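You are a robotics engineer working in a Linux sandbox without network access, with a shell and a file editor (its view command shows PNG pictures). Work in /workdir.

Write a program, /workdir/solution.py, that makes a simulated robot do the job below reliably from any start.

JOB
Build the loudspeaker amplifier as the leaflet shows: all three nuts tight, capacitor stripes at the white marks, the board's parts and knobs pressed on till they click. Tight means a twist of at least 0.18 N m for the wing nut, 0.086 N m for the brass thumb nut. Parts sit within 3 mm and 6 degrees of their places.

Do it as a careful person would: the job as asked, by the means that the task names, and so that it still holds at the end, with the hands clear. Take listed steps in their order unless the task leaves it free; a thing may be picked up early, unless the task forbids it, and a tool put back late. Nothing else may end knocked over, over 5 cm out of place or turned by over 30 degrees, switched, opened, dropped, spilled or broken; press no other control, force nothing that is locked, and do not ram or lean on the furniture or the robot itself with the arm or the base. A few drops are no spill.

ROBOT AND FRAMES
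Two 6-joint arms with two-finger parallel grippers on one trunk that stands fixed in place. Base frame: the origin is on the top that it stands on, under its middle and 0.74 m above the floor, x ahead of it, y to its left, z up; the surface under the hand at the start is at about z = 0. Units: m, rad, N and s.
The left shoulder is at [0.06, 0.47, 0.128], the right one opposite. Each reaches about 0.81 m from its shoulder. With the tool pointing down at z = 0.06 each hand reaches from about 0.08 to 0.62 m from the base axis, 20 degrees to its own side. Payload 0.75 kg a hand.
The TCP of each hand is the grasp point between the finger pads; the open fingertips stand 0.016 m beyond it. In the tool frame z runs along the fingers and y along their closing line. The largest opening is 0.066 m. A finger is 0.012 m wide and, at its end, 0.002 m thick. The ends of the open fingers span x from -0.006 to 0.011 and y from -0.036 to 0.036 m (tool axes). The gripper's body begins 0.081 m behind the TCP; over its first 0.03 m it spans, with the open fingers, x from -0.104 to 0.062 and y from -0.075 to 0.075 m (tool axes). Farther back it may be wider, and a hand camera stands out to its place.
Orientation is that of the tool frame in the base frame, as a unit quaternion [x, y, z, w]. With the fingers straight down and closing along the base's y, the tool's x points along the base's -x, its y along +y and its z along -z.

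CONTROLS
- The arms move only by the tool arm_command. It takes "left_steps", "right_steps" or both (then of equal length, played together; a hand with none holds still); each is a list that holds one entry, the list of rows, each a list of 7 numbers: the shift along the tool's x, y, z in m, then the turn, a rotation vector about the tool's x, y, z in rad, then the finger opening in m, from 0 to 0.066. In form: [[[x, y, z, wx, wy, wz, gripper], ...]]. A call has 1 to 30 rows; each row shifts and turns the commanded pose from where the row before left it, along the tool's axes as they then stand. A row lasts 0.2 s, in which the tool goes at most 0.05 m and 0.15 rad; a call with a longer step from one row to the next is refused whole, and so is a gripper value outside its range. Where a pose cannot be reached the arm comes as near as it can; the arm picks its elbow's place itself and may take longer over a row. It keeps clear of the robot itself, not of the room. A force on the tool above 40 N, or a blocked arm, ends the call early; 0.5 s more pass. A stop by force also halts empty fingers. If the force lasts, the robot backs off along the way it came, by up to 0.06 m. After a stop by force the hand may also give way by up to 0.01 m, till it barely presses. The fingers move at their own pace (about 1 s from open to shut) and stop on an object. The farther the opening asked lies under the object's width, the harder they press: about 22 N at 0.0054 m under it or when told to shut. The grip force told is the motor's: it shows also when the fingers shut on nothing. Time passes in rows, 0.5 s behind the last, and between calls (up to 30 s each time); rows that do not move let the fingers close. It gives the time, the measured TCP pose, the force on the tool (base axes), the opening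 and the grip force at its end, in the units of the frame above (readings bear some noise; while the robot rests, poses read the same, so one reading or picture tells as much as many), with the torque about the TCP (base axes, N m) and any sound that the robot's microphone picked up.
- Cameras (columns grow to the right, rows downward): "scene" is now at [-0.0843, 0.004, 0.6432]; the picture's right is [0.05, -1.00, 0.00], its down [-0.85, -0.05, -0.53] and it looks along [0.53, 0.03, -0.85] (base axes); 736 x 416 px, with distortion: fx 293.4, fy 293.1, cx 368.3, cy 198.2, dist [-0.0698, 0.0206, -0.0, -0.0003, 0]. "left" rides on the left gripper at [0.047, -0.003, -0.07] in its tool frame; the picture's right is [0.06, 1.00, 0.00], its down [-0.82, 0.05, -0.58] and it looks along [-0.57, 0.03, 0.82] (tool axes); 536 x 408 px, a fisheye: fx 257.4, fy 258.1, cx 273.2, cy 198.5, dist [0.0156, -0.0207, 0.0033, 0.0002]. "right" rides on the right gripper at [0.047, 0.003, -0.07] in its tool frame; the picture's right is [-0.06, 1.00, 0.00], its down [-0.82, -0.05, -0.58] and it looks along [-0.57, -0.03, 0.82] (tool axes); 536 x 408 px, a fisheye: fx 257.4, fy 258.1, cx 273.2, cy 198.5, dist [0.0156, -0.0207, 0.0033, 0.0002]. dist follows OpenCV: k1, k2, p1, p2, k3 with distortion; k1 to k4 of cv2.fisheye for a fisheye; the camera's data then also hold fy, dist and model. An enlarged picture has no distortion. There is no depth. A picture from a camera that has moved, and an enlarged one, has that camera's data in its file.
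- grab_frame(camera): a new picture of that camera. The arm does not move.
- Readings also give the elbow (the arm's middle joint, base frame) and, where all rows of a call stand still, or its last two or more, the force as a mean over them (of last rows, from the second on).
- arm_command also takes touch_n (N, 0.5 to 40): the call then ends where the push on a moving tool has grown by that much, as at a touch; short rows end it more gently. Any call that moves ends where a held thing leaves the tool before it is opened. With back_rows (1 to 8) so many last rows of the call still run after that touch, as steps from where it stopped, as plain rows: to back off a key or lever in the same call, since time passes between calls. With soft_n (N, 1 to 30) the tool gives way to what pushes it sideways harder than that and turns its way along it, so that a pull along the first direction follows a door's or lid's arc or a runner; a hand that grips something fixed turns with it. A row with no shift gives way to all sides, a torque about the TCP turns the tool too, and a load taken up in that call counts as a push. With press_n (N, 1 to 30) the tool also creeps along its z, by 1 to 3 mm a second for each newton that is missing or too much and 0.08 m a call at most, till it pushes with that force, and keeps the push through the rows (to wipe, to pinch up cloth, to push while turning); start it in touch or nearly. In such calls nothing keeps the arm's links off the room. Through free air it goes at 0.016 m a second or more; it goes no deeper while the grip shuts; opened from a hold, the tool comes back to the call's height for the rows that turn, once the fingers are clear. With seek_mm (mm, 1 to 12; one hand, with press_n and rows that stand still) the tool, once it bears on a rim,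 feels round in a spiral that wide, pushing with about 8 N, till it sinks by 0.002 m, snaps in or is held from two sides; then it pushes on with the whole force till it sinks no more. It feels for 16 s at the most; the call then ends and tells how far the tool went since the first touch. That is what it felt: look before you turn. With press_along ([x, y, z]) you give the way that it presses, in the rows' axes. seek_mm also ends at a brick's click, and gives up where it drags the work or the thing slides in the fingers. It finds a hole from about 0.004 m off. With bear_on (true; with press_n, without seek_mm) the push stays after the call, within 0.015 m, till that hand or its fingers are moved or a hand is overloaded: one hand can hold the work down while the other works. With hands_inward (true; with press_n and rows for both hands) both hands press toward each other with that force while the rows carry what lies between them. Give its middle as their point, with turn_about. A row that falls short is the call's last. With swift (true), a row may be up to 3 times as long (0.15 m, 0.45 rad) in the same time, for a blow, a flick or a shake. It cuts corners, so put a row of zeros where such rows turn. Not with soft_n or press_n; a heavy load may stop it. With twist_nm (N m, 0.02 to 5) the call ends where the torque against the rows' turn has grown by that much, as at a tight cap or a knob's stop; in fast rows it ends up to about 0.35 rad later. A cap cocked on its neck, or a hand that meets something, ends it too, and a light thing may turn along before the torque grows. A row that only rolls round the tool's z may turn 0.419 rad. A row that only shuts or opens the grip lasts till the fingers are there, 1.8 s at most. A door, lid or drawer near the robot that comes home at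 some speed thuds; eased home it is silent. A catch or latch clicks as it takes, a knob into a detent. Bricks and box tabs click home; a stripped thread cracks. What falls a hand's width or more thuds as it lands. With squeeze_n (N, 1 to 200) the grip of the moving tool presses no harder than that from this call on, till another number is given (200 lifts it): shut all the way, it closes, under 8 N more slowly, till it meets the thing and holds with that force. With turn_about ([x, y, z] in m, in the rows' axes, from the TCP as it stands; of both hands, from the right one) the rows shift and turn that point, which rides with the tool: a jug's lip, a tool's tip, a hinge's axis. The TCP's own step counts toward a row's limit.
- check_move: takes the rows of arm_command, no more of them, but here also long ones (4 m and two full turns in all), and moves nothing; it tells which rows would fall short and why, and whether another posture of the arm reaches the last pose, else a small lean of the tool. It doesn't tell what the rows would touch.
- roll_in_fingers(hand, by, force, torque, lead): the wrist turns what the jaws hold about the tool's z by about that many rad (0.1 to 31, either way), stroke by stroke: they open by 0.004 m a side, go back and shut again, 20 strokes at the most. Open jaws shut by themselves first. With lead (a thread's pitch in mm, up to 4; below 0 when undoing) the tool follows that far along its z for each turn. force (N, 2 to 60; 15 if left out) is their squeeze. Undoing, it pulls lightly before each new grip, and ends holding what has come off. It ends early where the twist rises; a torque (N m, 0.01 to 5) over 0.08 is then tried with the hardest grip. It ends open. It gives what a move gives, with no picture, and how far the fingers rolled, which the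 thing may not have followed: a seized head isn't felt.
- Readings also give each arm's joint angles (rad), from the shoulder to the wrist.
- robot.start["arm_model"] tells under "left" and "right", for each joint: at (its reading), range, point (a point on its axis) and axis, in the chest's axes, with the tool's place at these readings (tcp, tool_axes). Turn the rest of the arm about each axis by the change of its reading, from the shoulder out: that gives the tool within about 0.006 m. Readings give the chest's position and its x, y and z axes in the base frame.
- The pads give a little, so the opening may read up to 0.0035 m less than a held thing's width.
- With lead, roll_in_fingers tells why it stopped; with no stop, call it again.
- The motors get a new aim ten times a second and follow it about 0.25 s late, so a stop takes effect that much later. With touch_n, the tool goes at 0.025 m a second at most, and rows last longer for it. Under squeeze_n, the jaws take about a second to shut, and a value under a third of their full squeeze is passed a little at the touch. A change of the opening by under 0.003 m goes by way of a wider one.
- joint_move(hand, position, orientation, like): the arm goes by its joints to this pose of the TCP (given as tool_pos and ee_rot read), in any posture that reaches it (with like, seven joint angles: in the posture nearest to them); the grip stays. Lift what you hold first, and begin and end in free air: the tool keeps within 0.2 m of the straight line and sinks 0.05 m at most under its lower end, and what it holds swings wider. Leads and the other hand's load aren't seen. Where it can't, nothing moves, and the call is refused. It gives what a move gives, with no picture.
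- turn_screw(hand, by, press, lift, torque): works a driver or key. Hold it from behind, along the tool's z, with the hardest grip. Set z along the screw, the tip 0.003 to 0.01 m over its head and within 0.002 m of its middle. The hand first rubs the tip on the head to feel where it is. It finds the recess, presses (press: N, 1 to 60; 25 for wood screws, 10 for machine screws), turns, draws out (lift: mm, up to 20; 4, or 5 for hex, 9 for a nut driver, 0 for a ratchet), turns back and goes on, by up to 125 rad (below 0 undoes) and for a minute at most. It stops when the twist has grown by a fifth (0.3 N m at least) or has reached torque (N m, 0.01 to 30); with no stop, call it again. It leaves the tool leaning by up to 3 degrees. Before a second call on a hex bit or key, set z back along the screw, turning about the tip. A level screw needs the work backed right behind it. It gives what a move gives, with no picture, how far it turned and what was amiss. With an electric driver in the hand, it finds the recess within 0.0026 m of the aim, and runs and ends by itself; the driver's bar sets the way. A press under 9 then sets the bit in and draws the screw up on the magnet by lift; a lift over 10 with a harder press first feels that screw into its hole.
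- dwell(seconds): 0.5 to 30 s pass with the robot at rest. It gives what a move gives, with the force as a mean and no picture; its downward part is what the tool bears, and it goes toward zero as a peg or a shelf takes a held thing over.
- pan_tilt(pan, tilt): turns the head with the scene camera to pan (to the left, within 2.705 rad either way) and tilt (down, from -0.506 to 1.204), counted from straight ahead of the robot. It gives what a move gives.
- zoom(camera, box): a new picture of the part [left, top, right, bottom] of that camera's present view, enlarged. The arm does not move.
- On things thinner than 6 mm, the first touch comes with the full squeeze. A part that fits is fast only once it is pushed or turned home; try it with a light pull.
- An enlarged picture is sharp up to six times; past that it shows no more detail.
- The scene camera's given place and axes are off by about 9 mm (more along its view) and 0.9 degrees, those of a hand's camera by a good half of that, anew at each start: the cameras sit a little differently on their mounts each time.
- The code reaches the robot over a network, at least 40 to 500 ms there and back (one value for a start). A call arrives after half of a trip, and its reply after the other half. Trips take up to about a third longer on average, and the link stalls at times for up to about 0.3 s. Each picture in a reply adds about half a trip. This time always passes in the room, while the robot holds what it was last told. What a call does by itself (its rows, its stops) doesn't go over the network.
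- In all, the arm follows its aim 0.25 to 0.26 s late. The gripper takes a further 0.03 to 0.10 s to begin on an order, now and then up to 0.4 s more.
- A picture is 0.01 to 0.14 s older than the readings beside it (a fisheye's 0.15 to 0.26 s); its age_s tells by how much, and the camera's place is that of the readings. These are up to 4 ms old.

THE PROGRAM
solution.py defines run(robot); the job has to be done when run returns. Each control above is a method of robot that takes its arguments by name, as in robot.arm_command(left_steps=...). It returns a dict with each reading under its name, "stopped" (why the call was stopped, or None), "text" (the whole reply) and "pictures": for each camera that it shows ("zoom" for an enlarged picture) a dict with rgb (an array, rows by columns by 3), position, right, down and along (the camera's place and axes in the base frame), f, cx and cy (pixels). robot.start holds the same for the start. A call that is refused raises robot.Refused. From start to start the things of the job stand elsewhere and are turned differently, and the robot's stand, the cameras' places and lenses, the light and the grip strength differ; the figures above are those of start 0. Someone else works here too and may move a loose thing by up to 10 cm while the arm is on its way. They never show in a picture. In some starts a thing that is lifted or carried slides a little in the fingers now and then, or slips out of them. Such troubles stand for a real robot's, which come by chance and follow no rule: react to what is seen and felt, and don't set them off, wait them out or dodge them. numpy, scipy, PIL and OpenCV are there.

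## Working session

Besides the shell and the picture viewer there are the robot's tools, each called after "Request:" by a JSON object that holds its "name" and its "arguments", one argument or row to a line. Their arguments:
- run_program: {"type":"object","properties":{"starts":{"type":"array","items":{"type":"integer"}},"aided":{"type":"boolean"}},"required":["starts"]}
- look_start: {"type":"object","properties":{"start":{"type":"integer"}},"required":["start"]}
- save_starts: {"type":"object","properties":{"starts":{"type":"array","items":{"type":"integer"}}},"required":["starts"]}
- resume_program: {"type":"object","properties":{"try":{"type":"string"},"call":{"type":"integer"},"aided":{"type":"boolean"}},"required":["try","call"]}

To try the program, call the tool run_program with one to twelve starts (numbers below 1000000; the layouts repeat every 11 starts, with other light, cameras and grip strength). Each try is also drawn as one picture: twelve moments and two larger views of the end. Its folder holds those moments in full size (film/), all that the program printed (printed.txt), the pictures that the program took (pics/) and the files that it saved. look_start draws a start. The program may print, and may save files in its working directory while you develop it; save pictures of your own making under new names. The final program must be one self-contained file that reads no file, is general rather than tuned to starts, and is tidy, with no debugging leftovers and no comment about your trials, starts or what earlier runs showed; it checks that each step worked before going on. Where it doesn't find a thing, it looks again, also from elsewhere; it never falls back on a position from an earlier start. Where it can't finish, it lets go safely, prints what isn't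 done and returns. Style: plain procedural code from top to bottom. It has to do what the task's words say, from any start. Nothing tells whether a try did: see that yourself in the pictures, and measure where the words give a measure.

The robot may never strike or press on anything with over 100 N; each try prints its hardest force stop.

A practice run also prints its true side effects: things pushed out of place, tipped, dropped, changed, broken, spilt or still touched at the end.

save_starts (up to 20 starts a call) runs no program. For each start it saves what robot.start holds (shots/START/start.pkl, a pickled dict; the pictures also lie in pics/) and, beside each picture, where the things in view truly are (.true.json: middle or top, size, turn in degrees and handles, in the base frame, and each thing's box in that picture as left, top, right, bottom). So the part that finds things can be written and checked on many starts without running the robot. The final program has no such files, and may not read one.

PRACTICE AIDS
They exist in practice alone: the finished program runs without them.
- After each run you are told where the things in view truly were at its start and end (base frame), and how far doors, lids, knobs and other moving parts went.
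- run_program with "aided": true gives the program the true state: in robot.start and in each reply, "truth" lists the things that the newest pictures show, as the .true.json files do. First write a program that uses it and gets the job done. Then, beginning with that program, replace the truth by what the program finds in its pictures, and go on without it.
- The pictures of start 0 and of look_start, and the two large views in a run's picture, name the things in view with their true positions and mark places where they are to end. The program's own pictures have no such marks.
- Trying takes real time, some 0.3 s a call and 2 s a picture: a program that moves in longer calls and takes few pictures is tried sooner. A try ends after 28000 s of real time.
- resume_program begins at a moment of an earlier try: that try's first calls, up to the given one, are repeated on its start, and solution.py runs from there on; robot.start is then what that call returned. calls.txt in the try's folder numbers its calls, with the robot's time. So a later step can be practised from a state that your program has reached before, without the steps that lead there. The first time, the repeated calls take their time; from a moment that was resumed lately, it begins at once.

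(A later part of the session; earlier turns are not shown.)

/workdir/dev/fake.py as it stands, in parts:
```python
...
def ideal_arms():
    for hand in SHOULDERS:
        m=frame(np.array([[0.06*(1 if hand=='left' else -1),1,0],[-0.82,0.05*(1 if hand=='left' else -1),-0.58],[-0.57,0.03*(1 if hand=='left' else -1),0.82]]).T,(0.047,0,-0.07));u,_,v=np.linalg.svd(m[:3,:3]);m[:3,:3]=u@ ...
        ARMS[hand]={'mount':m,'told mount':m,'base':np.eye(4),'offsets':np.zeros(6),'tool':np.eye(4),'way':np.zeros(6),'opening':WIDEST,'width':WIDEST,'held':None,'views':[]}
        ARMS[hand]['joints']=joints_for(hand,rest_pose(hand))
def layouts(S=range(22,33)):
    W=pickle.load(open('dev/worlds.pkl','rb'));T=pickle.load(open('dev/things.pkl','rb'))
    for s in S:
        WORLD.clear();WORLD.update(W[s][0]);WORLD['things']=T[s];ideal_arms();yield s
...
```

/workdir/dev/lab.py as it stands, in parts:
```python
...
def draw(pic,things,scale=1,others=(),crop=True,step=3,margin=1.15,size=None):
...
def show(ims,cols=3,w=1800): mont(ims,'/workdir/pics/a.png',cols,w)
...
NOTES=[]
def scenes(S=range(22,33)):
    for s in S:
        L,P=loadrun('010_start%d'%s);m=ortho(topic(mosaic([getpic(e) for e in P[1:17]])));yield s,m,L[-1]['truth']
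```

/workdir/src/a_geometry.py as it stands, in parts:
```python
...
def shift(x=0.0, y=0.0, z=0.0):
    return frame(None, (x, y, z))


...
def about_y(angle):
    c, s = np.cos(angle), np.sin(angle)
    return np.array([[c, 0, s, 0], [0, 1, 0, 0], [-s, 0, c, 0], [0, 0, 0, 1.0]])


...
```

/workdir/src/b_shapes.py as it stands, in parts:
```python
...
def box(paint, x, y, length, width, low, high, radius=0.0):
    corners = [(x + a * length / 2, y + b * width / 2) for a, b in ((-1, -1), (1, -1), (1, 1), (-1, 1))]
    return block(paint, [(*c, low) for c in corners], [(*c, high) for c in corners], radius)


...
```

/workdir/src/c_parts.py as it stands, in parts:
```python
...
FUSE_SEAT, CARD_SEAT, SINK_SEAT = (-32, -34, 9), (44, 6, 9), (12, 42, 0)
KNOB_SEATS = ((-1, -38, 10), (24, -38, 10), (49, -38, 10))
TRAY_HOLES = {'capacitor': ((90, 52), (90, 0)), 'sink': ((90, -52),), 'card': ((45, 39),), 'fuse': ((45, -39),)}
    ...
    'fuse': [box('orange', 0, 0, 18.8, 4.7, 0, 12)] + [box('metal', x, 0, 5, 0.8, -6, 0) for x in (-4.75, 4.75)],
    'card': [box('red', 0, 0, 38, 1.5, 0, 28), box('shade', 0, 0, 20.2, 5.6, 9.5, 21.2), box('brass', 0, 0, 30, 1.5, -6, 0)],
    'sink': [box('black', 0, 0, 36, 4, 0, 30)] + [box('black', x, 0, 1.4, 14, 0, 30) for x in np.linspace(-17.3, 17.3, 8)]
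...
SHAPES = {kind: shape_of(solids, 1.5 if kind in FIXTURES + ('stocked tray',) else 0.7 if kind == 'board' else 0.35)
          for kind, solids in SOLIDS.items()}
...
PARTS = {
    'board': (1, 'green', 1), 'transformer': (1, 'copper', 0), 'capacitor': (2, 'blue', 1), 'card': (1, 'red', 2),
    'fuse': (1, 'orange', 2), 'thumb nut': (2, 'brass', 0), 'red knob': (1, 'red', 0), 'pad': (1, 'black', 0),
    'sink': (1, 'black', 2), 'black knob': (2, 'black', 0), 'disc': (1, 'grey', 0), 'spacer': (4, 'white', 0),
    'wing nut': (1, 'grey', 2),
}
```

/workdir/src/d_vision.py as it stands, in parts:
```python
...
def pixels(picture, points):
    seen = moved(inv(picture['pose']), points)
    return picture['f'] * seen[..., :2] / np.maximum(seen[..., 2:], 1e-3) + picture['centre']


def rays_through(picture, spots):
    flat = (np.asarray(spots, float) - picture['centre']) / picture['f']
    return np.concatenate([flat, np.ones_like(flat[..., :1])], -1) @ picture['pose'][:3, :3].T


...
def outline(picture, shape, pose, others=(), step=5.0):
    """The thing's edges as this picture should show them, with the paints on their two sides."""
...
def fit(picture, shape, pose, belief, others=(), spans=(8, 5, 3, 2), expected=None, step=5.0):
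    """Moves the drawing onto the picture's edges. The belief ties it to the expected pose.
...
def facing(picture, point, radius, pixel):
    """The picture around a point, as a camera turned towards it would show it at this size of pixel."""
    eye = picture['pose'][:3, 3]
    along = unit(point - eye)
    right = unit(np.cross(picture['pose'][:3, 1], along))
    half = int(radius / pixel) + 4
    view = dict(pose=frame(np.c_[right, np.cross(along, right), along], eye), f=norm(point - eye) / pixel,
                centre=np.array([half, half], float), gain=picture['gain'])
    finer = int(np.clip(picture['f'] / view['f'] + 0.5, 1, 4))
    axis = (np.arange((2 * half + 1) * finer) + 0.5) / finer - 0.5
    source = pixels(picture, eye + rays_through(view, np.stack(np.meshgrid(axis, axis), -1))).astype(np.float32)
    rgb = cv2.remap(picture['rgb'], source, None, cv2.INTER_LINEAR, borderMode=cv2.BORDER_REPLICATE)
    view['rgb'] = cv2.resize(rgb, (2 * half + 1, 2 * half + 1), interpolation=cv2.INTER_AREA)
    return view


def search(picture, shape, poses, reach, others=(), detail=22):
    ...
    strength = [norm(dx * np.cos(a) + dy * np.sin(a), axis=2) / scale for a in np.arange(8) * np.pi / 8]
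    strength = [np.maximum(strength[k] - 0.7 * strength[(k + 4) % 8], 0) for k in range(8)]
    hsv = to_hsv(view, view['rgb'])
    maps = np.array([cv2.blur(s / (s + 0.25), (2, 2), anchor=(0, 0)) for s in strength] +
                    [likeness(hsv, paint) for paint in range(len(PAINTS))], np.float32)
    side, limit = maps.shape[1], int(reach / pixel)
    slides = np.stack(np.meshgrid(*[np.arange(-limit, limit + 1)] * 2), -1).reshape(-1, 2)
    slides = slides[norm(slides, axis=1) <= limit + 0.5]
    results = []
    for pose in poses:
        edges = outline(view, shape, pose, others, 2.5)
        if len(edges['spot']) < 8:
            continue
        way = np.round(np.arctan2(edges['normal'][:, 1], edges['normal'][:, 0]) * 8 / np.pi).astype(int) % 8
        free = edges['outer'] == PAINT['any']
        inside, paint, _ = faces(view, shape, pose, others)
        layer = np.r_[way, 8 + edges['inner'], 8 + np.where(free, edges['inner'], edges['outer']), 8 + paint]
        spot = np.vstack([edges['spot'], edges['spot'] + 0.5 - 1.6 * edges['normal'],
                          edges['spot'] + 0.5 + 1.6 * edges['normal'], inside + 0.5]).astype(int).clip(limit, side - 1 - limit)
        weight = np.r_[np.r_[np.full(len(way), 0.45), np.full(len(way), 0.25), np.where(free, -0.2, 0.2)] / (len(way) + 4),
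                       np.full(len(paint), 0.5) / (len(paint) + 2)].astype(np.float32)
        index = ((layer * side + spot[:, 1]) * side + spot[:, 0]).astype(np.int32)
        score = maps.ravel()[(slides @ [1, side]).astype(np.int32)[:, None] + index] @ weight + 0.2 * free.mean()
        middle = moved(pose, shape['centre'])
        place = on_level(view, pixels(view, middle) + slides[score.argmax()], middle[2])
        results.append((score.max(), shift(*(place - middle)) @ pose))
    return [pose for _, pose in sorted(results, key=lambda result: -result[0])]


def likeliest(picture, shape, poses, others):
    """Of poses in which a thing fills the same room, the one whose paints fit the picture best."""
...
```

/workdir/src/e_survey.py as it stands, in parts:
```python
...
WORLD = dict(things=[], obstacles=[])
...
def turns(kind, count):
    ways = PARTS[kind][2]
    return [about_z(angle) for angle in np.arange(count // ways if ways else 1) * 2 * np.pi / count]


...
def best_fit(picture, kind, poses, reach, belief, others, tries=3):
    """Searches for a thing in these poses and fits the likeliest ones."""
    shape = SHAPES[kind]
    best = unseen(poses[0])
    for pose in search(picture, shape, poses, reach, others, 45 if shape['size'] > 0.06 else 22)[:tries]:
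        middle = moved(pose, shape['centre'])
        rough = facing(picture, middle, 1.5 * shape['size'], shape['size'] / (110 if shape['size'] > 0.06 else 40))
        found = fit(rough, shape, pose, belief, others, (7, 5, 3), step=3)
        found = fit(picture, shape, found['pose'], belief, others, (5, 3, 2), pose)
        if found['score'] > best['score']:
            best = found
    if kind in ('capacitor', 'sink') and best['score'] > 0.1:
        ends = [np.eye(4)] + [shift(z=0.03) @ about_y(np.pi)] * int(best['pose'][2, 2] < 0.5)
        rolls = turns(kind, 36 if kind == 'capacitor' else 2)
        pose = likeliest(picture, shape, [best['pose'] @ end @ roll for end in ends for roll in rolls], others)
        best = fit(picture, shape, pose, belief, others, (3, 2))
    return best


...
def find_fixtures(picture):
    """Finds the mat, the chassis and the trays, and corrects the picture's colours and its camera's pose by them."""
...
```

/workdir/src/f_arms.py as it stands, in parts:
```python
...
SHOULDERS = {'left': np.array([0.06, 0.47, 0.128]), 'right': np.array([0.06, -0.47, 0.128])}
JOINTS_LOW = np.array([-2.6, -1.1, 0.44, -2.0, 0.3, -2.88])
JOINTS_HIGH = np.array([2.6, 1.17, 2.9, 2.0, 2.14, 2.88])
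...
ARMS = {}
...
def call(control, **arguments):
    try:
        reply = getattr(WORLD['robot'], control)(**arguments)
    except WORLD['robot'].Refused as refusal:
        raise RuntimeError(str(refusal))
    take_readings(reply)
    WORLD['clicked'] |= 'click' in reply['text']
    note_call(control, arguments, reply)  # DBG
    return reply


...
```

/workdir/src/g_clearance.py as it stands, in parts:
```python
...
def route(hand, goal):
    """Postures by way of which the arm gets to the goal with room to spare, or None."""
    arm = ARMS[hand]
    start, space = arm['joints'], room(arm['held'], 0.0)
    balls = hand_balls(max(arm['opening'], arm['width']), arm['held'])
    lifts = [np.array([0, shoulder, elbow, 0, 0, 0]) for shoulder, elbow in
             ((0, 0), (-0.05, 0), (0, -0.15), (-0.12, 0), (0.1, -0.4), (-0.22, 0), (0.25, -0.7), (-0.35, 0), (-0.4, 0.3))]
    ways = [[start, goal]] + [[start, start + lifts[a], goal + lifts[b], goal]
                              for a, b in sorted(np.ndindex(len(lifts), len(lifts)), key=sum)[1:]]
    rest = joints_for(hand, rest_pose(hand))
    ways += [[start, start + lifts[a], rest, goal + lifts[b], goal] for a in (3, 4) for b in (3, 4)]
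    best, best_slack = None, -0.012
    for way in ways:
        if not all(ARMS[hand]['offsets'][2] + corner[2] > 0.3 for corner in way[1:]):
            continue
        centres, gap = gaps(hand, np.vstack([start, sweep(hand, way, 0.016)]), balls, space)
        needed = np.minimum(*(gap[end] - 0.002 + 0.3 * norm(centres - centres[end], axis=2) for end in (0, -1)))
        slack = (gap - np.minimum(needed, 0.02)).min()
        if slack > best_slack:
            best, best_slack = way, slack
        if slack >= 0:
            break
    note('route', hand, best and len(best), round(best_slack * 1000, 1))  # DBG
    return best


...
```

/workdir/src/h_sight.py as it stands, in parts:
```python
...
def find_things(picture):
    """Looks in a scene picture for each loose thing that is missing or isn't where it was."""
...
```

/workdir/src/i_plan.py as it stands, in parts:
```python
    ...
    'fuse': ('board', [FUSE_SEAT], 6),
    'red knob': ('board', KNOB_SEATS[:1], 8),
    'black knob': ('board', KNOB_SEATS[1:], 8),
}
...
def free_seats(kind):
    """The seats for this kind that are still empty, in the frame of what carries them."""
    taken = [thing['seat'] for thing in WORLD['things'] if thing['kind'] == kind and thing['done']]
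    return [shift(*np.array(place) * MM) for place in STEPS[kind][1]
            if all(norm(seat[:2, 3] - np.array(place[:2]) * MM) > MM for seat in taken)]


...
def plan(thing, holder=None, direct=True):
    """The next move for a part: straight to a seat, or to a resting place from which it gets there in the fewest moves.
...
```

```bash
cd /workdir && ls runs | tail -8 && cat dev/n.sh && grep -nE "offered \[|sink |sunk|sought|pressed|SOUND|SEATED|NOT FAST|ring" runs/020*/notes.txt | grep -v "truth" | awk -F'ring ' 'NF<2' | cut -c1-170 | sed -n '1,200p' | tail -120
```

```text
012_start31
013_start22
015_start22
016_start22
017_start22
018_start22
019_start22
020_start22
#!/bin/bash
# notes of a run without the chatter
grep -v -E "\] (lower|route|CHECKP|truth|at grip)${2:+|$2}" /workdir/runs/$1*/notes.txt | sed -E 's/ p[0-9]+ / /; s/  +/ /g' | cut -c1-${W:-170}
30:[614 p24 1123s] sink -0.593 -3
57:[658 p48 1181s] sink -0.746 -3
77:[679 p53 1215s] offered [-0.34 -0.23  8.56 -2.38 -3.46 -1.36]
80:[681 p54 1217s] sink 9.05 3.5
81:[681 p54 1217s] sunk [-0.19  0.38  9.05]
88:[688 p56 1254s] sought [-3.09 -0.34 -1.56]
93:[695 p59 1265s] SEATED thumb nut 0.283 [0.18 0.05 2.87] -0.000405 False [('brass thumb ', [0.291, -0.039, 0.016], [0.006, 0.026], -19.0, 90), ('brass thumb ', [0.49, 0
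132:[771 p64 1447s] SEATED thumb nut 0.521 [ 0.45  0.07 -0.95] -0.00301 True [('brass thumb ', [0.291, -0.039, 0.016], [0.006, 0.026], -18.0, 90), ('brass thumb ', [0.489
154:[791 p68 1485s] offered [-0.93 -0.31  7.4   1.44  4.86  5.44]
157:[793 p69 1487s] sink 3.9 0.5
158:[793 p69 1487s] sunk [-1.04 -0.03  3.9 ]
161:[796 p70 1494s] SOUND ['heard: snap']
162:[796 p70 1494s] sink 0.0341 0.5
163:[797 p70 1497s] pressed 6 [-1.06 -0.26 -0.05]
164:[798 p70 1500s] pressed 10 [-1.03 -0.31 -0.15]
165:[799 p70 1503s] pressed 15 [-1.06 -0.27 -0.25]
166:[800 p70 1506s] pressed 22 [-0.96  0.13 -0.45]
172:[807 p73 1514s] SEATED capacitor 0.372 [-0.09  0.    0.46] 0.265 False [('blue filter ', [0.465, -0.152, 0.011], [-0.002, 0.024], 89.0, 90), ('blue filter ', [0.379, 
173:[807 p73 1514s] NOT FAST capacitor
190:[822 p76 1546s] sink -1.02 -3
216:[847 p81 1603s] sink -0.903 -3
236:[867 p86 1634s] offered [-0.38  0.45  8.02 -2.77  3.77 -0.07]
239:[869 p87 1636s] sink 4.59 0.5
240:[869 p87 1636s] sunk [ 0.23 -0.39  4.59]
247:[876 p89 1659s] SOUND ['the left tool went since the first touch: [0.0005, -0.0009, -0.0038]', 'heard: snap', 'stopped in row 3 (left hand): it sank and bears again, 
248:[876 p89 1659s] sought [ 0.34 -1.25 -0.54]
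250:[878 p90 1663s] pressed 6 [ 0.28 -1.36 -0.66]
251:[879 p90 1666s] pressed 10 [ 0.32 -1.4  -0.68]
252:[880 p90 1669s] pressed 15 [ 0.47 -1.83 -0.79]
253:[881 p90 1672s] pressed 22 [ 0.8  -2.7  -0.95]
259:[888 p93 1679s] SEATED capacitor 0.4 [ 0.41 -0.11  1.  ] -0.392 False [('blue filter ', [0.379, 0.027, 0.035], [0.016, 0.053], 1.0, 2), ('blue filter ', [0.379, -0.00
260:[888 p93 1679s] NOT FAST capacitor
262:[888 p93 1679s] MOVE sink right 3.83 rest [ 0.28 -0.21  0.02] lean 115 w 0.036 None
265:[891 p94 1690s] look sink 0.609 1 [-1.78  1.18 -0.79 -4.96 14.21 -1.25]
271:[898 p95 1700s] in hand sink 0.254 263 [-0.16  0.03 -0.23 -0.08 -4.83  1.29] False
272:[898 p95 1700s] in hand sink 0.283 259 [ 0.14  0.02 -0.58  1.63 12.1   2.26] False
274:[900 p96 1706s] in hand sink 0.164 262 [-0.25  0.01 -0.2  -0.06 -4.08 -0.03] False
275:[900 p96 1706s] in hand sink 0.196 257 [ 0.14 -0.03 -0.67  7.41  8.78  5.86] False
278:[904 p96 1713s] sink -1.61 -3
279:[908 p97 1718s] look sink 0.455 1 [  0.96   1.55  -1.19 -16.36  -8.22   8.19]
281:[908 p97 1718s] MOVE sink right 1.18 seat [0.43 0.03 0.02] lean 35 w 0.036 None
283:[910 p98 1724s] look sink 0.471 1 [-0.68  0.65 -0.12  1.16 -5.46 -2.45]
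289:[917 p99 1734s] in hand sink 0.252 323 [-0.65  0.04 -0.08  0.22 -0.78 -2.1 ] False
290:[917 p99 1734s] in hand sink 0.263 363 [ -0.95   0.02  -0.55  -1.6  -18.92  -0.21] False
292:[920 p100 1744s] in hand sink 0.318 351 [ -1.06   0.06  -0.16   1.78 -11.54  -3.11] False
293:[920 p100 1744s] in hand sink 0.335 369 [ -1.02   0.06  -0.61   0.28 -22.7   -2.59] False
294:[921 p101 1744s] seat sink 0.375 0.53 362 [-0.07 -1.19  1.05 -2.62 -0.58  0.24]
298:[925 p101 1750s] offered [ 0.13 -0.12  8.69 -1.88  0.98 -1.02]
301:[927 p102 1752s] sink 0.913 0.5
302:[927 p102 1752s] sunk [-0.26  0.06  0.91]
304:[929 p103 1756s] SOUND ['heard: snap']
305:[929 p103 1756s] pressed 6 [-0.68  0.32 -0.35]
306:[930 p103 1759s] pressed 10 [-0.67  0.15 -0.42]
307:[931 p103 1762s] pressed 15 [-0.75 -0.17 -0.49]
308:[932 p103 1765s] pressed 22 [-0.79 -2.09 -1.91]
312:[938 p105 1772s] seat sink 0.328 0.511 333 [ 0.33  0.69  1.24 -2.75 -1.21 -4.19]
313:[939 p106 1772s] look sink 0.217 1 [ 0.16  0.35 -0.05 21.96 -3.49 -8.12]
314:[939 p106 1772s] SEATED sink 0.217 [0.16 0.29 0.7 ] -0.465 False [('black heat s', [0.435, 0.041, 0.035], [0.017, 0.052], 180.0, 0)]
315:[939 p106 1772s] NOT FAST sink
336:[957 p110 1802s] offered [  0.37  -0.17   5.06  -1.21 -12.34   0.27]
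339:[959 p111 1804s] sink 4.96 0.5
340:[959 p111 1804s] sunk [-0.48  0.16  4.96]
347:[966 p113 1832s] SOUND ['the right tool went since the first touch: [-0.0011, -0.0023, -0.0053]', 'heard: snap', 'stopped in row 3 (right hand): it sank and bears aga
348:[966 p113 1832s] sought [ 0.87  1.29 -0.32]
350:[968 p114 1835s] pressed 6 [ 0.77 -0.1  -0.46]
351:[969 p114 1838s] pressed 10 [ 0.31 -1.32 -0.81]
352:[970 p114 1841s] pressed 15 [ 0.14 -4.54 -1.99]
353:[971 p114 1844s] pressed 22 [-0.31 -8.81 -3.84]
359:[978 p117 1853s] SEATED card 0.513 [0.26 0.02 0.32] 0.431 False [('red tone car', [0.468, 0.005, 0.043], [0.025, 0.06], 1.0, 2)]
360:[978 p117 1853s] NOT FAST card
380:[996 p121 1887s] offered [ 0.07 -0.42  7.79 -8.55 -1.1   0.65]
383:[998 p122 1889s] sink 5.06 0.5
384:[998 p122 1889s] sunk [-0.69  0.03  5.06]
391:[1005 p124 1914s] sought [ 0.4  -0.79  0.19]
393:[1007 p125 1917s] pressed 6 [-0.86 -2.37  0.14]
394:[1008 p125 1920s] pressed 10 [-1.62 -2.7  -0.11]
395:[1009 p125 1924s] pressed 15 [-2.07 -2.76 -0.36]
396:[1010 p125 1927s] pressed 22 [-3.07 -3.26 -0.46]
402:[1017 p128 1933s] SEATED fuse 0.52 [0.83 0.63 5.58] 0.221 False []
403:[1017 p128 1933s] NOT FAST fuse
422:[1033 p132 1961s] offered [-0.19 -0.26  6.7   1.35  5.75 -4.78]
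425:[1035 p133 1963s] sink 3.51 2.5
426:[1035 p133 1963s] sunk [-0.07 -0.35  3.51]
428:[1037 p134 1966s] SOUND ['heard: snap']
429:[1037 p134 1966s] pressed 6 [ 0.26 -0.02 -1.89]
430:[1038 p134 1969s] pressed 10 [ 0.3   0.02 -1.99]
431:[1039 p134 1972s] pressed 15 [ 0.41  0.15 -2.09]
432:[1040 p134 1976s] pressed 22 [ 0.66  0.29 -2.28]
438:[1047 p137 1984s] SEATED red knob 0.481 [-0.08  0.08 -0.98] 5.09e-05 False []
439:[1047 p137 1984s] NOT FAST red knob
460:[1066 p141 2013s] offered [ 0.08 -0.63  8.61 -0.82  3.12 -1.04]
463:[1068 p142 2015s] sink 4.72 2.5
464:[1068 p142 2015s] sunk [-0.42  0.    4.72]
466:[1070 p143 2018s] SOUND ['heard: snap']
467:[1070 p143 2018s] pressed 6 [-0.01  0.42 -1.68]
468:[1071 p143 2021s] pressed 10 [ 0.02  0.46 -1.78]
469:[1072 p143 2024s] pressed 15 [ 0.14  0.49 -1.86]
470:[1073 p143 2028s] pressed 22 [ 0.8   0.52 -2.45]
476:[1080 p146 2035s] SEATED black knob 0.572 [-0.2   0.37 -1.44] 0.00232 False []
477:[1080 p146 2035s] NOT FAST black knob
496:[1096 p150 2059s] offered [-0.35 -0.17  7.98 -5.89 -0.    1.14]
499:[1098 p151 2061s] sink 6.47 2.5
500:[1098 p151 2061s] sunk [-0.4   0.12  6.47]
507:[1105 p153 2084s] SOUND ['the right tool went since the first touch: [-0.0003, -0.0003, -0.0008]', 'heard: snap', 'stopped in row 3 (right hand): it sank and bears ag
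508:[1105 p153 2084s] sought [-0.02  0.12  0.57]
510:[1107 p154 2088s] pressed 6 [0.02 0.16 0.47]
511:[1108 p154 2091s] pressed 10 [0.1  0.19 0.37]
512:[1109 p154 2094s] pressed 15 [0.33 0.38 0.27]
513:[1110 p154 2097s] pressed 22 [ 2.75  0.74 -3.2 ]
519:[1117 p157 2104s] SEATED black knob 0.541 [-0.12  0.29 -0.77] 0.00037 False []
520:[1117 p157 2104s] NOT FAST black knob
```

```bash
cd /workdir && cat dev/fake.py dev/t2.py dev/par.sh && python3 - <<'E'
import pickle
f=open('runs/020_start22/log.pkl','rb')
while True:
    try: e=pickle.load(f)
    except EOFError: break
    if e['what']=='call' and 'heard' in e['reply']['text']:
        print([k for k in e['reply'] if not k.startswith(('left','right'))], e['reply'].get('heard')); print([l for l in e['reply']['text'].split('\n') if not l.startswith(('left', 'right', 'chest', 'head ', 'time'))]); 
        if e['n']>900: break
E
```

```text
exec(open('dev/lab.py').read())
def note_call(*a): pass
def note_picture(*a): pass
def note_fit(*a): pass
def checkpoint(*a): pass
def ideal_arms():
    for hand in SHOULDERS:
        m=frame(np.array([[0.06*(1 if hand=='left' else -1),1,0],[-0.82,0.05*(1 if hand=='left' else -1),-0.58],[-0.57,0.03*(1 if hand=='left' else -1),0.82]]).T,(0.047,0,-0.07));u,_,v=np.linalg.svd(m[:3,:3]);m[:3,:3]=u@v
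        ARMS[hand]={'mount':m,'told mount':m,'base':np.eye(4),'offsets':np.zeros(6),'tool':np.eye(4),'way':np.zeros(6),'opening':WIDEST,'width':WIDEST,'held':None,'views':[]}
        ARMS[hand]['joints']=joints_for(hand,rest_pose(hand))
def layouts(S=range(22,33)):
    W=pickle.load(open('dev/worlds.pkl','rb'));T=pickle.load(open('dev/things.pkl','rb'))
    for s in S:
        WORLD.clear();WORLD.update(W[s][0]);WORLD['things']=T[s];ideal_arms();yield s
def readlog(run):
    d=sorted(glob.glob('/workdir/runs/%s*'%run))[-1];L=[]
    with open(d+'/log.pkl','rb') as f:
        while True:
            try: L.append(pickle.load(f))
            except EOFError: break
    files=sorted(f for f in glob.glob(d+'/pics/*.png') if not f.split('/')[-1].startswith('000'))
    files=sorted(files,key=lambda f:int(f.split('/')[-1].split('_')[0]));files=files[-max([e.get('pic',0) for e in L]+[1]):]
    for e in L:
        if e['what']=='picture': e['file']=files[e['pic']-1]
    return L
def usepic(e,run=None):
    w,a=e['state'];WORLD.update(w);ARMS.clear();ARMS.update(a)
    return dict(e['picture'],rgb=cv2.imread(e['file'])[:,:,::-1].copy())
exec(open('dev/fake.py').read())
def tilt(T): return int(round(np.degrees(np.arcsin(T[2,0]))))
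for s in layouts([int(a) for a in sys.argv[1:]] or range(22,33)):
    o=[];t0=time.time();hops=0
    for kind in STEPS:
        while free_seats(kind):
            todo=[t for t in WORLD['things'] if t['kind']==kind and not t['done']]
            moves=[plan(t) for t in todo];i=int(np.argmin([m['cost'] for m in moves]));t=todo[i];m=moves[i];txt='%s(%.1f)'%(kind[:6],m['cost'])
            for k in range(5):
                if np.isinf(m['cost']): txt+=' FAIL %s'%(NOTES[-1][2:],);m=dict(seat=free_seats(kind)[0]);t['pose']=carrier_pose(kind)@m['seat'];break
                hops+=1;txt+=' %s%d>%d'%(m['hand'][0].upper(),tilt(m['start']@m['hold']),tilt(m['goal']@m['hold']));t['pose']=m['goal']
                if m['seat'] is not None: break
                txt+='@%d,%d%s'%(*(m['goal'][:2,3]*100),'' if m['goal'][2,2]>0.5 else 'ly');m=plan(t)
            t['done']=True;t['seat']=m['seat'] if m.get('seat') is not None else free_seats(kind)[0];o+=[txt] if moves[i]['cost']>0.6 else []
    print(s,'%.0fs %d hops |'%(time.time()-t0,hops),' | '.join(o),flush=True)
#!/bin/sh
export OMP_NUM_THREADS=1 OPENBLAS_NUM_THREADS=1
python3 $1 22 23 24 25 26 > /tmp/a.txt 2>&1 & python3 $1 27 28 29 30 31 32 > /tmp/b.txt 2>&1; wait; cat /tmp/a.txt /tmp/b.txt | sed 's/array//g; s/np.int64//g; s/np.float[0-9]*//g'
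['stopped', 'text', 'time', 'chest position', 'chest axes', 'head pan, tilt', 'heard'] snap
['heard: snap']
['stopped', 'text', 'time', 'the left tool went since the first touch', 'chest position', 'chest axes', 'head pan, tilt', 'heard', 'stopped in row 3 (left hand)'] snap
['the left tool went since the first touch: [0.0005, -0.0009, -0.0038]', 'heard: snap', 'stopped in row 3 (left hand): it sank and bears again, or is held from two sides; the commanded pose is now the measured one']
['stopped', 'text', 'time', 'chest position', 'chest axes', 'head pan, tilt', 'heard'] snap
['heard: snap']
```

```bash
cd /workdir && cp -r src /tmp/src_0015 && python3 - <<'E'
import re
def sub(path, old, new, count=1):
    s=open(path).read()
    assert s.count(old)>=1, (path, old)
    open(path,'w').write(s.replace(old,new,count))
sub('src/f_arms.py', "WORLD['clicked'] |= 'click' in reply['text']", "WORLD['clicked'] |= any(sound in str(reply.get('heard')) for sound in ('snap', 'click'))")
sub('src/f_arms.py', "JOINTS_LOW = np.array([-2.6, -1.1, 0.44,", "JOINTS_LOW = np.array([-2.6, -1.1, 0.5,")
sub('src/g_clearance.py', """        if not all(ARMS[hand]['offsets'][2] + corner[2] > 0.3 for corner in way[1:]):
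            continue""", """        if any(arm['offsets'][2] + corner[2] < 0.3 for corner in way[1:-1]) or arm['offsets'][2] + goal[2] < 0.21:
            continue""")
sub('src/c_parts.py', "KNOB_SEATS = ((-1, -38, 10), (24, -38, 10), (49, -38, 10))", "KNOB_SEATS = ((-1, -38, 8.2), (24, -38, 8.2), (49, -38, 8.2))")
sub('src/c_parts.py', "box('brass', 0, 0, 30, 1.5, -6, 0)]", "box('brass', 0, 0, 30, 1.5, -5.2, 0)]")
sub('src/i_plan.py', "KNOB_SEATS[:1], 8)", "KNOB_SEATS[:1], 10)")
sub('src/i_plan.py', "KNOB_SEATS[1:], 8)", "KNOB_SEATS[1:], 10)")
sub('src/e_survey.py', """        ends = [np.eye(4)] + [shift(z=0.03) @ about_y(np.pi)] * int(best['pose'][2, 2] < 0.5)
        rolls = turns(kind, 36 if kind == 'capacitor' else 2)
        pose = likeliest(picture, shape, [best['pose'] @ end @ roll for end in ends for roll in rolls], others)
        best = fit(picture, shape, pose, belief, others, (3, 2))
    return best""", """        ends = [np.eye(4)] + [shift(z=0.03) @ about_y(np.pi)] * int(best['pose'][2, 2] < 0.5)
        rolls = turns(kind, 36 if kind == 'capacitor' else 2)
        poses = [likeliest(picture, shape, [best['pose'] @ end @ roll for roll in rolls], others) for end in ends]
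        best = max((fit(picture, shape, pose, belief, others, (3, 2)) for pose in poses), key=lambda found: found['score'])
    return best""")
E
cat dev/lab.py | head -30; cat dev/s4.py; cat dev/s1.py
```

```text
import sys,os,time,pickle,glob
sys.path.insert(0,'/workdir/dev')
for _f in sorted(glob.glob('/workdir/src/*.py')): exec(compile(open(_f).read(),_f,'exec'))
exec(open('/workdir/dev/load.py').read())
from mont import mont
np.set_printoptions(precision=3,suppress=True,linewidth=170)
def topic(p,gain=(1,1,1)):
    return dict(rgb=p['rgb'],f=p['f'],centre=np.array([p['cx'],p['cy']]),pose=frame(np.array([p['right'],p['down'],p['along']]).T@np.eye(3),p['position']),gain=np.array(gain,'f')/255)
def ortho(p):
    u,_,v=np.linalg.svd(p['pose'][:3,:3]);p['pose'][:3,:3]=u@v;return p
def draw(pic,things,scale=1,others=(),crop=True,step=3,margin=1.15,size=None):
    E=[outline(pic,s,T,[t for j,t in enumerate(things) if j!=i]+list(others),step) for i,(s,T) in enumerate(things)]
    im=pic['rgb'][:,:,::-1];o=np.zeros(2,int)
    sp=np.vstack([e['spot'] for e in E])
    if crop and len(sp):
        c=(sp.min(0)+sp.max(0))/2;h=(sp.max(0)-sp.min(0))/2*margin+6
        if size: h[:]=h.max()
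        o=np.maximum(c-h,0).astype(int);e=(c+h).astype(int);im=im[o[1]:e[1],o[0]:e[0]]
    if size: scale=size/max(im.shape[:2])
    im=cv2.resize(im,None,fx=scale,fy=scale,interpolation=cv2.INTER_CUBIC if scale>1 else cv2.INTER_AREA)
    for e in E:
        if len(e['spot'])==0: continue
        off,m=match_edges(pic,e,2)
        for s,a,b in zip((e['spot']-o+0.5)*scale-0.5,off,m):
            cv2.circle(im,tuple(int(v) for v in s*8),7,(0,255,0) if abs(a)<1 and b>0.3 else (255,0,255),-1,cv2.LINE_AA,3)
    return im
def show(ims,cols=3,w=1800): mont(ims,'/workdir/pics/a.png',cols,w)
def rdpose(r,h):
    from scipy.spatial.transform import Rotation as Ro
    return frame(Ro.from_quat(r[h+'_ee_rot']).as_matrix(),r[h+'_tool_pos'])
exec(open('dev/lab.py').read())
W=pickle.load(open('dev/worlds.pkl','rb'));ims=[];OUT={}
for s,m,tr in scenes([int(a) for a in sys.argv[1:]] or range(22,33)):
    WORLD.clear();WORLD.update(W[s][0]);WORLD['things']=[];m['pose'],m['gain']=W[s][1:];t0=time.time();o=[]
    for kind in PARTS:
        NOTES.clear();f=find_kind(m,kind);n=PARTS[kind][0]
        for one in f[:n]: WORLD['things'].append(dict(kind=kind,pose=one['pose'],done=False))
        sc=sorted(NOTES[-1][2],reverse=True)
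        o.append('%s%s %s|%s/%d'%('' if len(f)>=n else '!!',kind[:6],sc[:n],sc[n:n+1],len(sc)))
    print(s,'%.0fs'%(time.time()-t0),' '.join(o).replace(' ',' ').replace('0.','.').replace(', ',','))
    OUT[s]=WORLD['things']
    for t in WORLD['things']:
        im=draw(m,[(SHAPES[t['kind']],t['pose'])],size=90,others=things_in_place(t)+fixtures(),step=6,margin=1.3);ims.append(im)
    while len(ims)%20: ims.append(ims[0]*0)
show(ims,20,1900);pickle.dump(OUT,open('dev/things.pkl','wb'))
exec(open('dev/lab.py').read())
SC=pickle.load(open('dev/scenecal2.pkl','rb'));ims=[];W={}
for s,m,tr in scenes([int(a) for a in sys.argv[1:]] or range(22,33)):
    t0=time.time();NOTES.clear();WORLD.clear();WORLD.update(things=[])
    ok=find_fixtures(m)
    print(s,ok,NOTES,twist_between(SC[s],m['pose'])*([1000]*3+[57.3]*3),m['gain']*255,np.round(WORLD.get('leaflets',0),2).tolist(),'%.1fs'%(time.time()-t0))
    if ok: ims.append(draw(shrunk(m,4),fixtures(),crop=False,step=4)[:380,:690]);W[s]=dict(WORLD),m['pose'],m['gain']
show(ims,3)
pickle.dump(W,open('dev/worlds.pkl','wb'))
```

```bash
cd /workdir && sed -i "s/WORLD.clear();WORLD.update(W\[s\]\[0\]);WORLD\['things'\]=T\[s\];ideal_arms();yield s/WORLD.clear();WORLD.update(W[s][0]);WORLD.update(things=[dict(t,seat=None,fumbles=0,last=WORLD['mat']) for t in T[s]],misses=[],dice=np.random.default_rng(0));ideal_arms();yield s/" dev/fake.py && cat dev/load.py && cat > dev/mem.py <<'E'
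import resource
exec(open('dev/fake.py').read())
rss=lambda: resource.getrusage(resource.RUSAGE_SELF).ru_maxrss//1024
print('import',rss())
for s,m,tr in scenes([25]):
    print('mosaic',rss(),m['rgb'].shape);t0=time.process_time()
    WORLD.clear();WORLD.update(things=[],misses=[],dice=np.random.default_rng(0));ideal_arms()
    find_fixtures(m);print('fix',rss(),time.process_time()-t0)
    WORLD['things'] = [dict(kind=kind, pose=None, last=WORLD['mat'], seat=None, done=False, fumbles=0) for kind in PARTS for _ in range(PARTS[kind][0])]
    find_things(m);print('things',rss(),time.process_time()-t0)
    for t in WORLD['things']:
        if t['kind'] in ('spacer','pad','wing nut'): plan(t);print(t['kind'],rss(),round(time.process_time()-t0,1))
    for t in WORLD['things']:
        if t['kind']=='board': t.update(pose=WORLD['chassis']@free_seats('board')[0],seat=free_seats('board')[0],done=True)
    for t in WORLD['things']:
        if t['kind'] in ('capacitor','black knob','thumb nut'): plan(t);print(t['kind'],rss(),round(time.process_time()-t0,1))
E
OMP_NUM_THREADS=1 python3 dev/mem.py; free -m
```

```text
import pickle,glob,json,cv2,numpy as np
def loadrun(run):
    d=sorted(glob.glob('/workdir/runs/%s*'%run))[-1]
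    L=pickle.load(open(d+'/log.pkl','rb'))
    files=sorted(f for f in glob.glob(d+'/pics/*.png') if not f.split('/')[-1].startswith('000'))
    P=[e for e in L if e['kind']=='pic']
    assert len(P)==len(files),(len(P),len(files))
    for e,f in zip(P,files):
        e['pic']=list(e['pics'].values())[0];e['file']=f
    return L,P
def getpic(e):
    p=dict(e['pic'])
    if 'rgb' not in p: p['rgb']=cv2.imread(e['file'])[:,:,::-1].copy()
    return p
def mosaic(tiles,f=None):
    f=f or min(t['f'] for t in tiles)
    lo=np.min([[-t['cx']/t['f'],-t['cy']/t['f']] for t in tiles],0);hi=np.max([[(t['rgb'].shape[1]-t['cx'])/t['f'],(t['rgb'].shape[0]-t['cy'])/t['f']] for t in tiles],0)
    W,H=((hi-lo)*f).astype(int);cx,cy=-lo*f
    im=np.zeros((H,W,3),'u1');im[:]=(150,120,90)
    for t in tiles:
        s=f/t['f'];M=np.array([[s,0,cx-s*t['cx']],[0,s,cy-s*t['cy']]])
        cv2.warpAffine(t['rgb'],M,(W,H),im,cv2.INTER_LINEAR,cv2.BORDER_TRANSPARENT)
    return dict(tiles[0],rgb=im,f=f,cx=cx,cy=cy)
import 96
mosaic 127 (1545, 2760, 3)
fix 278 8.782837101
things 278 31.799676541000004
pad 278 31.9
spacer 278 32.0
spacer 278 32.1
spacer 278 32.3
spacer 278 32.4
wing nut 278 33.1
capacitor 278 33.3
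capacitor 278 33.5
thumb nut 278 33.6
thumb nut 278 33.8
black knob 278 33.9
black knob 278 34.0
               total        used        free      shared  buff/cache   available
Mem:            3987         324        3598          13         284        3662
Swap:              0           0           0
```

```bash
cd /workdir && dev/par.sh dev/t2.py | cut -c1-700
```

```text
22 21s 24 hops | spacer(2.6) R11>10@40,-25ly R-55>35 | thumb (6.0) R0>0@18,4 L10>10 | capaci(3.4) R1>0@28,-23ly L-45>45@33,17 L0>0 | sink(3.8) R25>25@27,-20ly R-55>35 | fuse(1.4) R-51>40
23 7s 20 hops | wing n(1.5) R-1>0@15,1 L0>0 | thumb (1.9) R26>25@15,-13 R0>0 | sink(1.3) R-50>40 | fuse(inf) FAIL (([0.427, 0.065, 0.002]), ([48,  0]), ([72, 60]), 16)
24 8s 22 hops | spacer(2.9) R10>10@37,-23ly R-55>35 | thumb (1.5) R0>0@31,0 L0>0 | sink(1.6) R-57>35 | fuse(2.6) R0>0@40,-23ly R-55>35
25 4s 20 hops | wing n(1.5) R2>0@13,0 L0>0 | sink(2.1) R-44>45 | fuse(1.4) L-44>45
26 8s 22 hops | wing n(1.5) R-1>0@13,-1 L0>0 | spacer(1.2) R-40>-40 | thumb (1.5) R-2>0@36,-1 L0>0 | capaci(1.5) R0>0@33,0 L0>0 | sink(inf) FAIL (([0.523, 0.633, 0.007]), ([0, 0]), ([162,  16]), 16) | fuse(2.6) R1>0@28,-14ly R-55>35
27 8s 23 hops | wing n(1.8) R-15>-15@10,12 L0>0 | thumb (1.5) R0>0@28,1 L0>0 | sink(2.7) R-5>-5@37,-21ly R-55>35 | fuse(2.8) R3>5@39,-19ly L-50>40
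28 8s 22 hops | spacer(2.5) R35>-55 | thumb (1.5) R0>0@19,4 L0>0 | sink(2.6) R-5>-5@37,-24ly R-55>35 | fuse(2.7) L-1>0@33,21ly R-55>35
29 18s 24 hops | wing n(1.5) R-10>-10@18,4 L0>0 | capaci(1.3) L-57>35 | capaci(3.4) R-4>-5@41,-6ly L-45>45@17,10 L0>0 | sink(2.7) R0>0@48,-33ly R-55>35 | fuse(2.6) R1>0@41,-23ly R-55>35
30 13s 25 hops | wing n(1.5) R-1>0@13,-4 L0>0 | thumb (1.5) R2>0@31,-2 L0>0 | capaci(3.5) R-9>-10@28,-15ly L-45>45@43,44 L0>0 | sink(1.1) R-52>35 | fuse(2.6) R0>0@28,-14ly L-55>35 | black (2.6) R-1>0@27,-3ly L-55>35
31 7s 22 hops | wing n(1.5) R2>0@15,-2 L0>0 | capaci(1.5) R0>0@16,4 L0>0 | sink(1.2) L-55>35 | fuse(2.6) L-4>-5@28,-2ly L-55>35
32 6s 22 hops | wing n(1.5) R1>0@31,0 L0>0 | thumb (1.6) L15>15@37,27 L0>0 | sink(2.6) R0>0@38,-22ly R-55>35 | fuse(1.4) R-44>45
```

```bash
cd /workdir && python3 - <<'E'
def sub(path, old, new, count=1):
    s=open(path).read()
    assert s.count(old)>=1, (path, old)
    open(path,'w').write(s.replace(old,new,count))
sub('src/d_vision.py', """        score = maps.ravel()[(slides @ [1, side]).astype(np.int32)[:, None] + index] @ weight + 0.2 * free.mean()
""", """        score = np.concatenate([maps.ravel()[part[:, None] + index] @ weight for part in batches]) + 0.2 * free.mean()
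""")
sub('src/d_vision.py', """    results = []
    for pose in poses:
        edges = outline(view""", """    batches = np.array_split(slides @ [1, side], len(slides) // 200 + 1)
    results = []
    for pose in poses:
        edges = outline(view""")
sub('src/d_vision.py', "index = ((layer * side + spot[:, 1]) * side + spot[:, 0]).astype(np.int32)", "index = (layer * side + spot[:, 1]) * side + spot[:, 0]")
E
OMP_NUM_THREADS=1 python3 dev/mem.py | head -4
cat > dev/s9.py <<'E'
exec(open('dev/fake.py').read())
for s,m,tr in scenes([int(a) for a in sys.argv[1:]]):
    WORLD.clear();WORLD.update(things=[],misses=[],dice=np.random.default_rng(0));ideal_arms();t0=time.time()
    ok=find_fixtures(m)
    WORLD['things'] = [dict(kind=kind, pose=None, last=WORLD['mat'], seat=None, done=False, fumbles=0) for kind in PARTS for _ in range(PARTS[kind][0])]
    NOTES.clear();find_things(m)
    print(s,ok,'%.0fs'%(time.time()-t0),[t['kind'] for t in WORLD['things'] if t['pose'] is None],' '.join('%s%s'%(n[1][:5],[x for x in sorted(n[2],reverse=True) if x>0.25]) for n in NOTES if n[0]=='find').replace('0.','.').replace(', ',','),flush=True)
    pickle.dump(dict(WORLD),open('dev/world_%d.pkl'%s,'wb'))
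E
python3 - <<'E'
s=open('/workdir/dev/fake.py').read()
a=s.index("    W=pickle.load(open('dev/worlds.pkl'");b=s.index("def readlog")
s=s[:a]+"    for s in S:\n        WORLD.clear();WORLD.update(pickle.load(open('dev/world_%d.pkl'%s,'rb')));ideal_arms();yield s\n"+s[b:]
open('/workdir/dev/fake.py','w').write(s)
E
dev/par.sh dev/s9.py
```

```text
import 97
mosaic 128 (1545, 2760, 3)
fix 278 5.725025852
things 278 25.947746325
22 True 28s [] board[.74] trans[.65] capac[.8,.66] card[.78] fuse[.81] thumb[.74,.68] red k[.85] pad[.87] sink[.71] black[.94,.94,.63,.33] disc[.73] space[.92,.85,.79,.66,.52,.44] wing [.74,.36,.26]
23 True 37s [] board[.67] trans[.72] capac[.69,.66] card[.77] fuse[.67] thumb[.77,.75] red k[.71] pad[.8] sink[.47,.3] black[.94,.83,.57,.28,.27] disc[.64] space[.81,.79,.7,.66,.3] wing [.78,.78,.32,.26,.26]
24 True 40s [] board[.64] trans[.74] capac[.76,.71] card[.72] fuse[.55] thumb[.76,.75] red k[.82] pad[.87] sink[.64] black[.92,.9,.34] disc[.77] space[.86,.74,.72,.7,.32] wing [.69,.35,.28]
25 True 29s [] board[.78] trans[.78] capac[.65,.58] card[.78] fuse[.75] thumb[.78,.75] red k[.86] pad[.85] sink[.65] black[.92,.9,.53,.37,.27] disc[.68] space[.88,.84,.81,.76] wing [.6,.28,.26]
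26 True 32s [] board[.73] trans[.71] capac[.75,.67] card[.75] fuse[.67] thumb[.81,.8] red k[.86] pad[.86] sink[.56,.45,.41] black[.93,.88,.4,.33,.26] disc[.8] space[.9,.86,.85,.83,.54] wing [.75,.75,.32,.28]
27 True 35s [] board[.45] trans[.74] capac[.7,.62] card[.75] fuse[.76] thumb[.79,.75] red k[.84] pad[.88] sink[.61,.32] black[.92,.9,.6,.36,.32] disc[.75] space[.78,.75,.68,.67,.29] wing [.58,.32,.27,.26]
28 True 45s [] board[.7] trans[.76] capac[.69,.68] card[.74] fuse[.68] thumb[.82,.81] red k[.81] pad[.84] sink[.7,.43] black[.93,.91,.55,.27] disc[.78] space[.89,.81,.7,.7,.3] wing [.54,.29,.27]
29 True 43s [] board[.72] trans[.56] capac[.63,.5] card[.65] fuse[.69] thumb[.8,.74] red k[.81] pad[.83] sink[.57] black[.92,.91,.5,.29] disc[.67] space[.83,.82,.77,.61] wing [.57]
30 True 35s [] board[.7] trans[.74] capac[.69,.63] card[.75] fuse[.6] thumb[.8,.71] red k[.66] pad[.86] sink[.61,.37] black[.93,.72,.6,.32] disc[.76] space[.78,.67,.62,.57] wing [.73,.31]
31 True 32s [] board[.68] trans[.77] capac[.58,.53] card[.76] fuse[.72] thumb[.76,.73] red k[.85] pad[.8] sink[.72] black[.9,.85,.54,.38,.35] disc[.58] space[.82,.71,.71,.62,.28] wing [.55,.32,.26]
32 True 35s [] board[.76] trans[.73] capac[.59,.55] card[.72] fuse[.6] thumb[.7,.65] red k[.82] pad[.83] sink[.54,.5,.33] black[.91,.91,.53,.35,.32,.26] disc[.72] space[.87,.82,.82,.76,.28] wing [.55]
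```

```bash
cd /workdir && python3 - <<'E'
def sub(path, old, new, count=1):
    s=open(path).read()
    assert s.count(old)>=1, (path, old)
    open(path,'w').write(s.replace(old,new,count))
sub('src/d_vision.py', """    axis = (np.arange((2 * half + 1) * finer) + 0.5) / finer - 0.5
    source = pixels(picture, eye + rays_through(view, np.stack(np.meshgrid(axis, axis), -1))).astype(np.float32)
    rgb = cv2.remap(picture['rgb'], source, None, cv2.INTER_LINEAR, borderMode=cv2.BORDER_REPLICATE)
""", """    side = (2 * half + 1) * finer
    corners = np.array([(0, 0), (side, 0), (side, side), (0, side)], np.float32)
    source = pixels(picture, eye + rays_through(view, (corners + 0.5) / finer - 0.5)).astype(np.float32)
    rgb = cv2.warpPerspective(picture['rgb'], cv2.getPerspectiveTransform(source, corners), (side, side), borderMode=cv2.BORDER_REPLICATE)
""")
E
OMP_NUM_THREADS=1 python3 dev/mem.py | head -40 | tail -13;  dev/par.sh dev/s9.py | cut -c1-330; dev/par.sh dev/t2.py | grep FAIL | cut -c1-700
```

```text
things 181 22.081790863
pad 181 22.1
spacer 181 22.3
spacer 181 22.4
spacer 181 22.6
spacer 181 22.7
wing nut 181 23.4
capacitor 181 23.5
capacitor 181 23.6
thumb nut 181 23.7
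thumb nut 181 23.8
black knob 181 23.9
black knob 181 24.0
22 True 27s [] board[.74] trans[.64] capac[.8,.66] card[.78] fuse[.81] thumb[.74,.68] red k[.85] pad[.87] sink[.71] black[.94,.94,.63,.33] disc[.73] space[.92,.85,.79,.66,.52,.38] wing [.74,.36,.26]
23 True 38s [] board[.67] trans[.71] capac[.69,.66] card[.77] fuse[.67] thumb[.77,.75] red k[.73] pad[.8] sink[.47,.3] black[.94,.83,.57,.29,.27] disc[.67] space[.8,.79,.7,.65,.3] wing [.78,.78,.33,.26,.26]
24 True 33s [] board[.64] trans[.74] capac[.76,.71] card[.72] fuse[.55] thumb[.75,.75] red k[.82] pad[.87] sink[.64] black[.92,.9,.34] disc[.77] space[.86,.74,.72,.7,.32] wing [.69,.36,.27]
25 True 29s [] board[.78] trans[.78] capac[.65,.59] card[.78] fuse[.74] thumb[.78,.75] red k[.86] pad[.85] sink[.65] black[.92,.9,.53,.37,.27] disc[.68] space[.88,.84,.81,.75] wing [.6,.29,.26]
26 True 37s [] board[.73] trans[.71] capac[.75,.67] card[.75] fuse[.67] thumb[.81,.8] red k[.86] pad[.86] sink[.56,.45,.41] black[.93,.88,.4,.33,.26] disc[.8] space[.9,.86,.85,.82,.54] wing [.75,.75,.32,.28]
27 True 36s [] board[.45] trans[.7] capac[.7,.62] card[.75] fuse[.76] thumb[.79,.75] red k[.84] pad[.89] sink[.6,.32] black[.92,.9,.61,.36,.32] disc[.73] space[.78,.75,.69,.67,.29] wing [.58,.32,.27]
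28 True 40s [] board[.7] trans[.76] capac[.69,.68] card[.74] fuse[.68] thumb[.82,.81] red k[.81] pad[.84] sink[.7,.43] black[.93,.91,.54,.27] disc[.78] space[.88,.81,.7,.7,.3] wing [.54,.29,.28]
29 True 40s [] board[.72] trans[.57] capac[.63,.5] card[.65] fuse[.69] thumb[.81,.73] red k[.81] pad[.83] sink[.57] black[.92,.91,.5,.29] disc[.67] space[.84,.82,.77,.61] wing [.57]
30 True 38s [] board[.7] trans[.74] capac[.7,.63] card[.75] fuse[.6] thumb[.8,.71] red k[.64] pad[.86] sink[.61,.37] black[.94,.72,.6,.32] disc[.76] space[.78,.68,.62,.57] wing [.73,.31]
31 True 37s [] board[.68] trans[.77] capac[.58,.54] card[.76] fuse[.72] thumb[.76,.72] red k[.85] pad[.8] sink[.72] black[.9,.84,.53,.38,.35] disc[.58] space[.82,.71,.71,.62,.28] wing [.55,.32,.26]
32 True 34s [] board[.76] trans[.73] capac[.6,.55] card[.72] fuse[.6] thumb[.7,.65] red k[.82] pad[.83] sink[.54,.5,.33] black[.91,.91,.53,.35,.32,.26] disc[.73] space[.87,.82,.82,.76,.29] wing [.55]
23 8s 20 hops | wing n(1.5) R-1>0@15,1 L0>0 | thumb (1.9) R26>25@15,-13 R0>0 | sink(1.3) R-50>40 | fuse(inf) FAIL (([0.427, 0.066, 0.002]), ([48,  0]), ([72, 60]), 16)
26 9s 22 hops | wing n(1.5) R-1>0@13,-1 L0>0 | spacer(1.2) R-40>-40 | thumb (1.5) R-2>0@33,-1 L0>0 | capaci(1.5) R0>0@33,0 L0>0 | sink(inf) FAIL (([0.547, 0.615, 0.01 ]), ([0, 0]), ([166,  16]), 16) | fuse(2.6) R1>0@28,-14ly R-55>35
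```

```bash
cd /workdir && cat > dev/s10.py <<'E'
exec(open('dev/fake.py').read())
ims=[]
for s,m,tr in scenes([23,26]):
    next(layouts([s]))
    W=pickle.load(open('dev/worlds.pkl','rb'));m['pose'],m['gain']=W[s][1:]
    print([ (t['name'],t['centre'],t['yaw'],t['tilt']) for t in tr if 'sink' in t['name'] or 'fuse' in t['name'] or 'chass' in t['name']], WORLD['wall'],WORLD['leaflets'],WORLD['mat'][:2,3])
    t=[t for t in WORLD['things'] if t['kind']==('fuse' if s==23 else 'sink')][0]
    ims.append(draw(m,[(SHAPES[t['kind']],t['pose'])],size=600,margin=9 if s==23 else 5,step=6))
    if s==26: ims.append(cv2.resize(m['rgb'][:,:,::-1],None,fx=0.39,fy=0.39,interpolation=cv2.INTER_AREA)[:600,100:900])
show(ims,3,1800)
E
python3 dev/s10.py
```

```text
[('amplifier chassis', [0.202, 0.058, 0.028], -90.0, 0), ('black heat sink', [0.071, -0.24, 0.007], 126.0, 90)] 0.5781139417388458 [(np.float64(0.498), np.float64(-0.22899999999999957), np.float64(0.20700000000000043)), (np.float64(0.48867498106518326), np.float64(-0.8218860582611542), np.float64(-0.38988605826115424))] [0.328 0.058]
[('amplifier chassis', [0.291, 0.113, 0.028], -3.0, 0), ('black heat sink', [0.116, -0.069, 0.007], 68.0, 90)] 0.6303017796958498 [(np.float64(0.54), np.float64(-0.11499999999999946), np.float64(0.3210000000000005)), (np.float64(0.507172620142763), np.float64(-0.7696982203041502), np.float64(-0.3376982203041503))] [0.347 0.11 ]
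```

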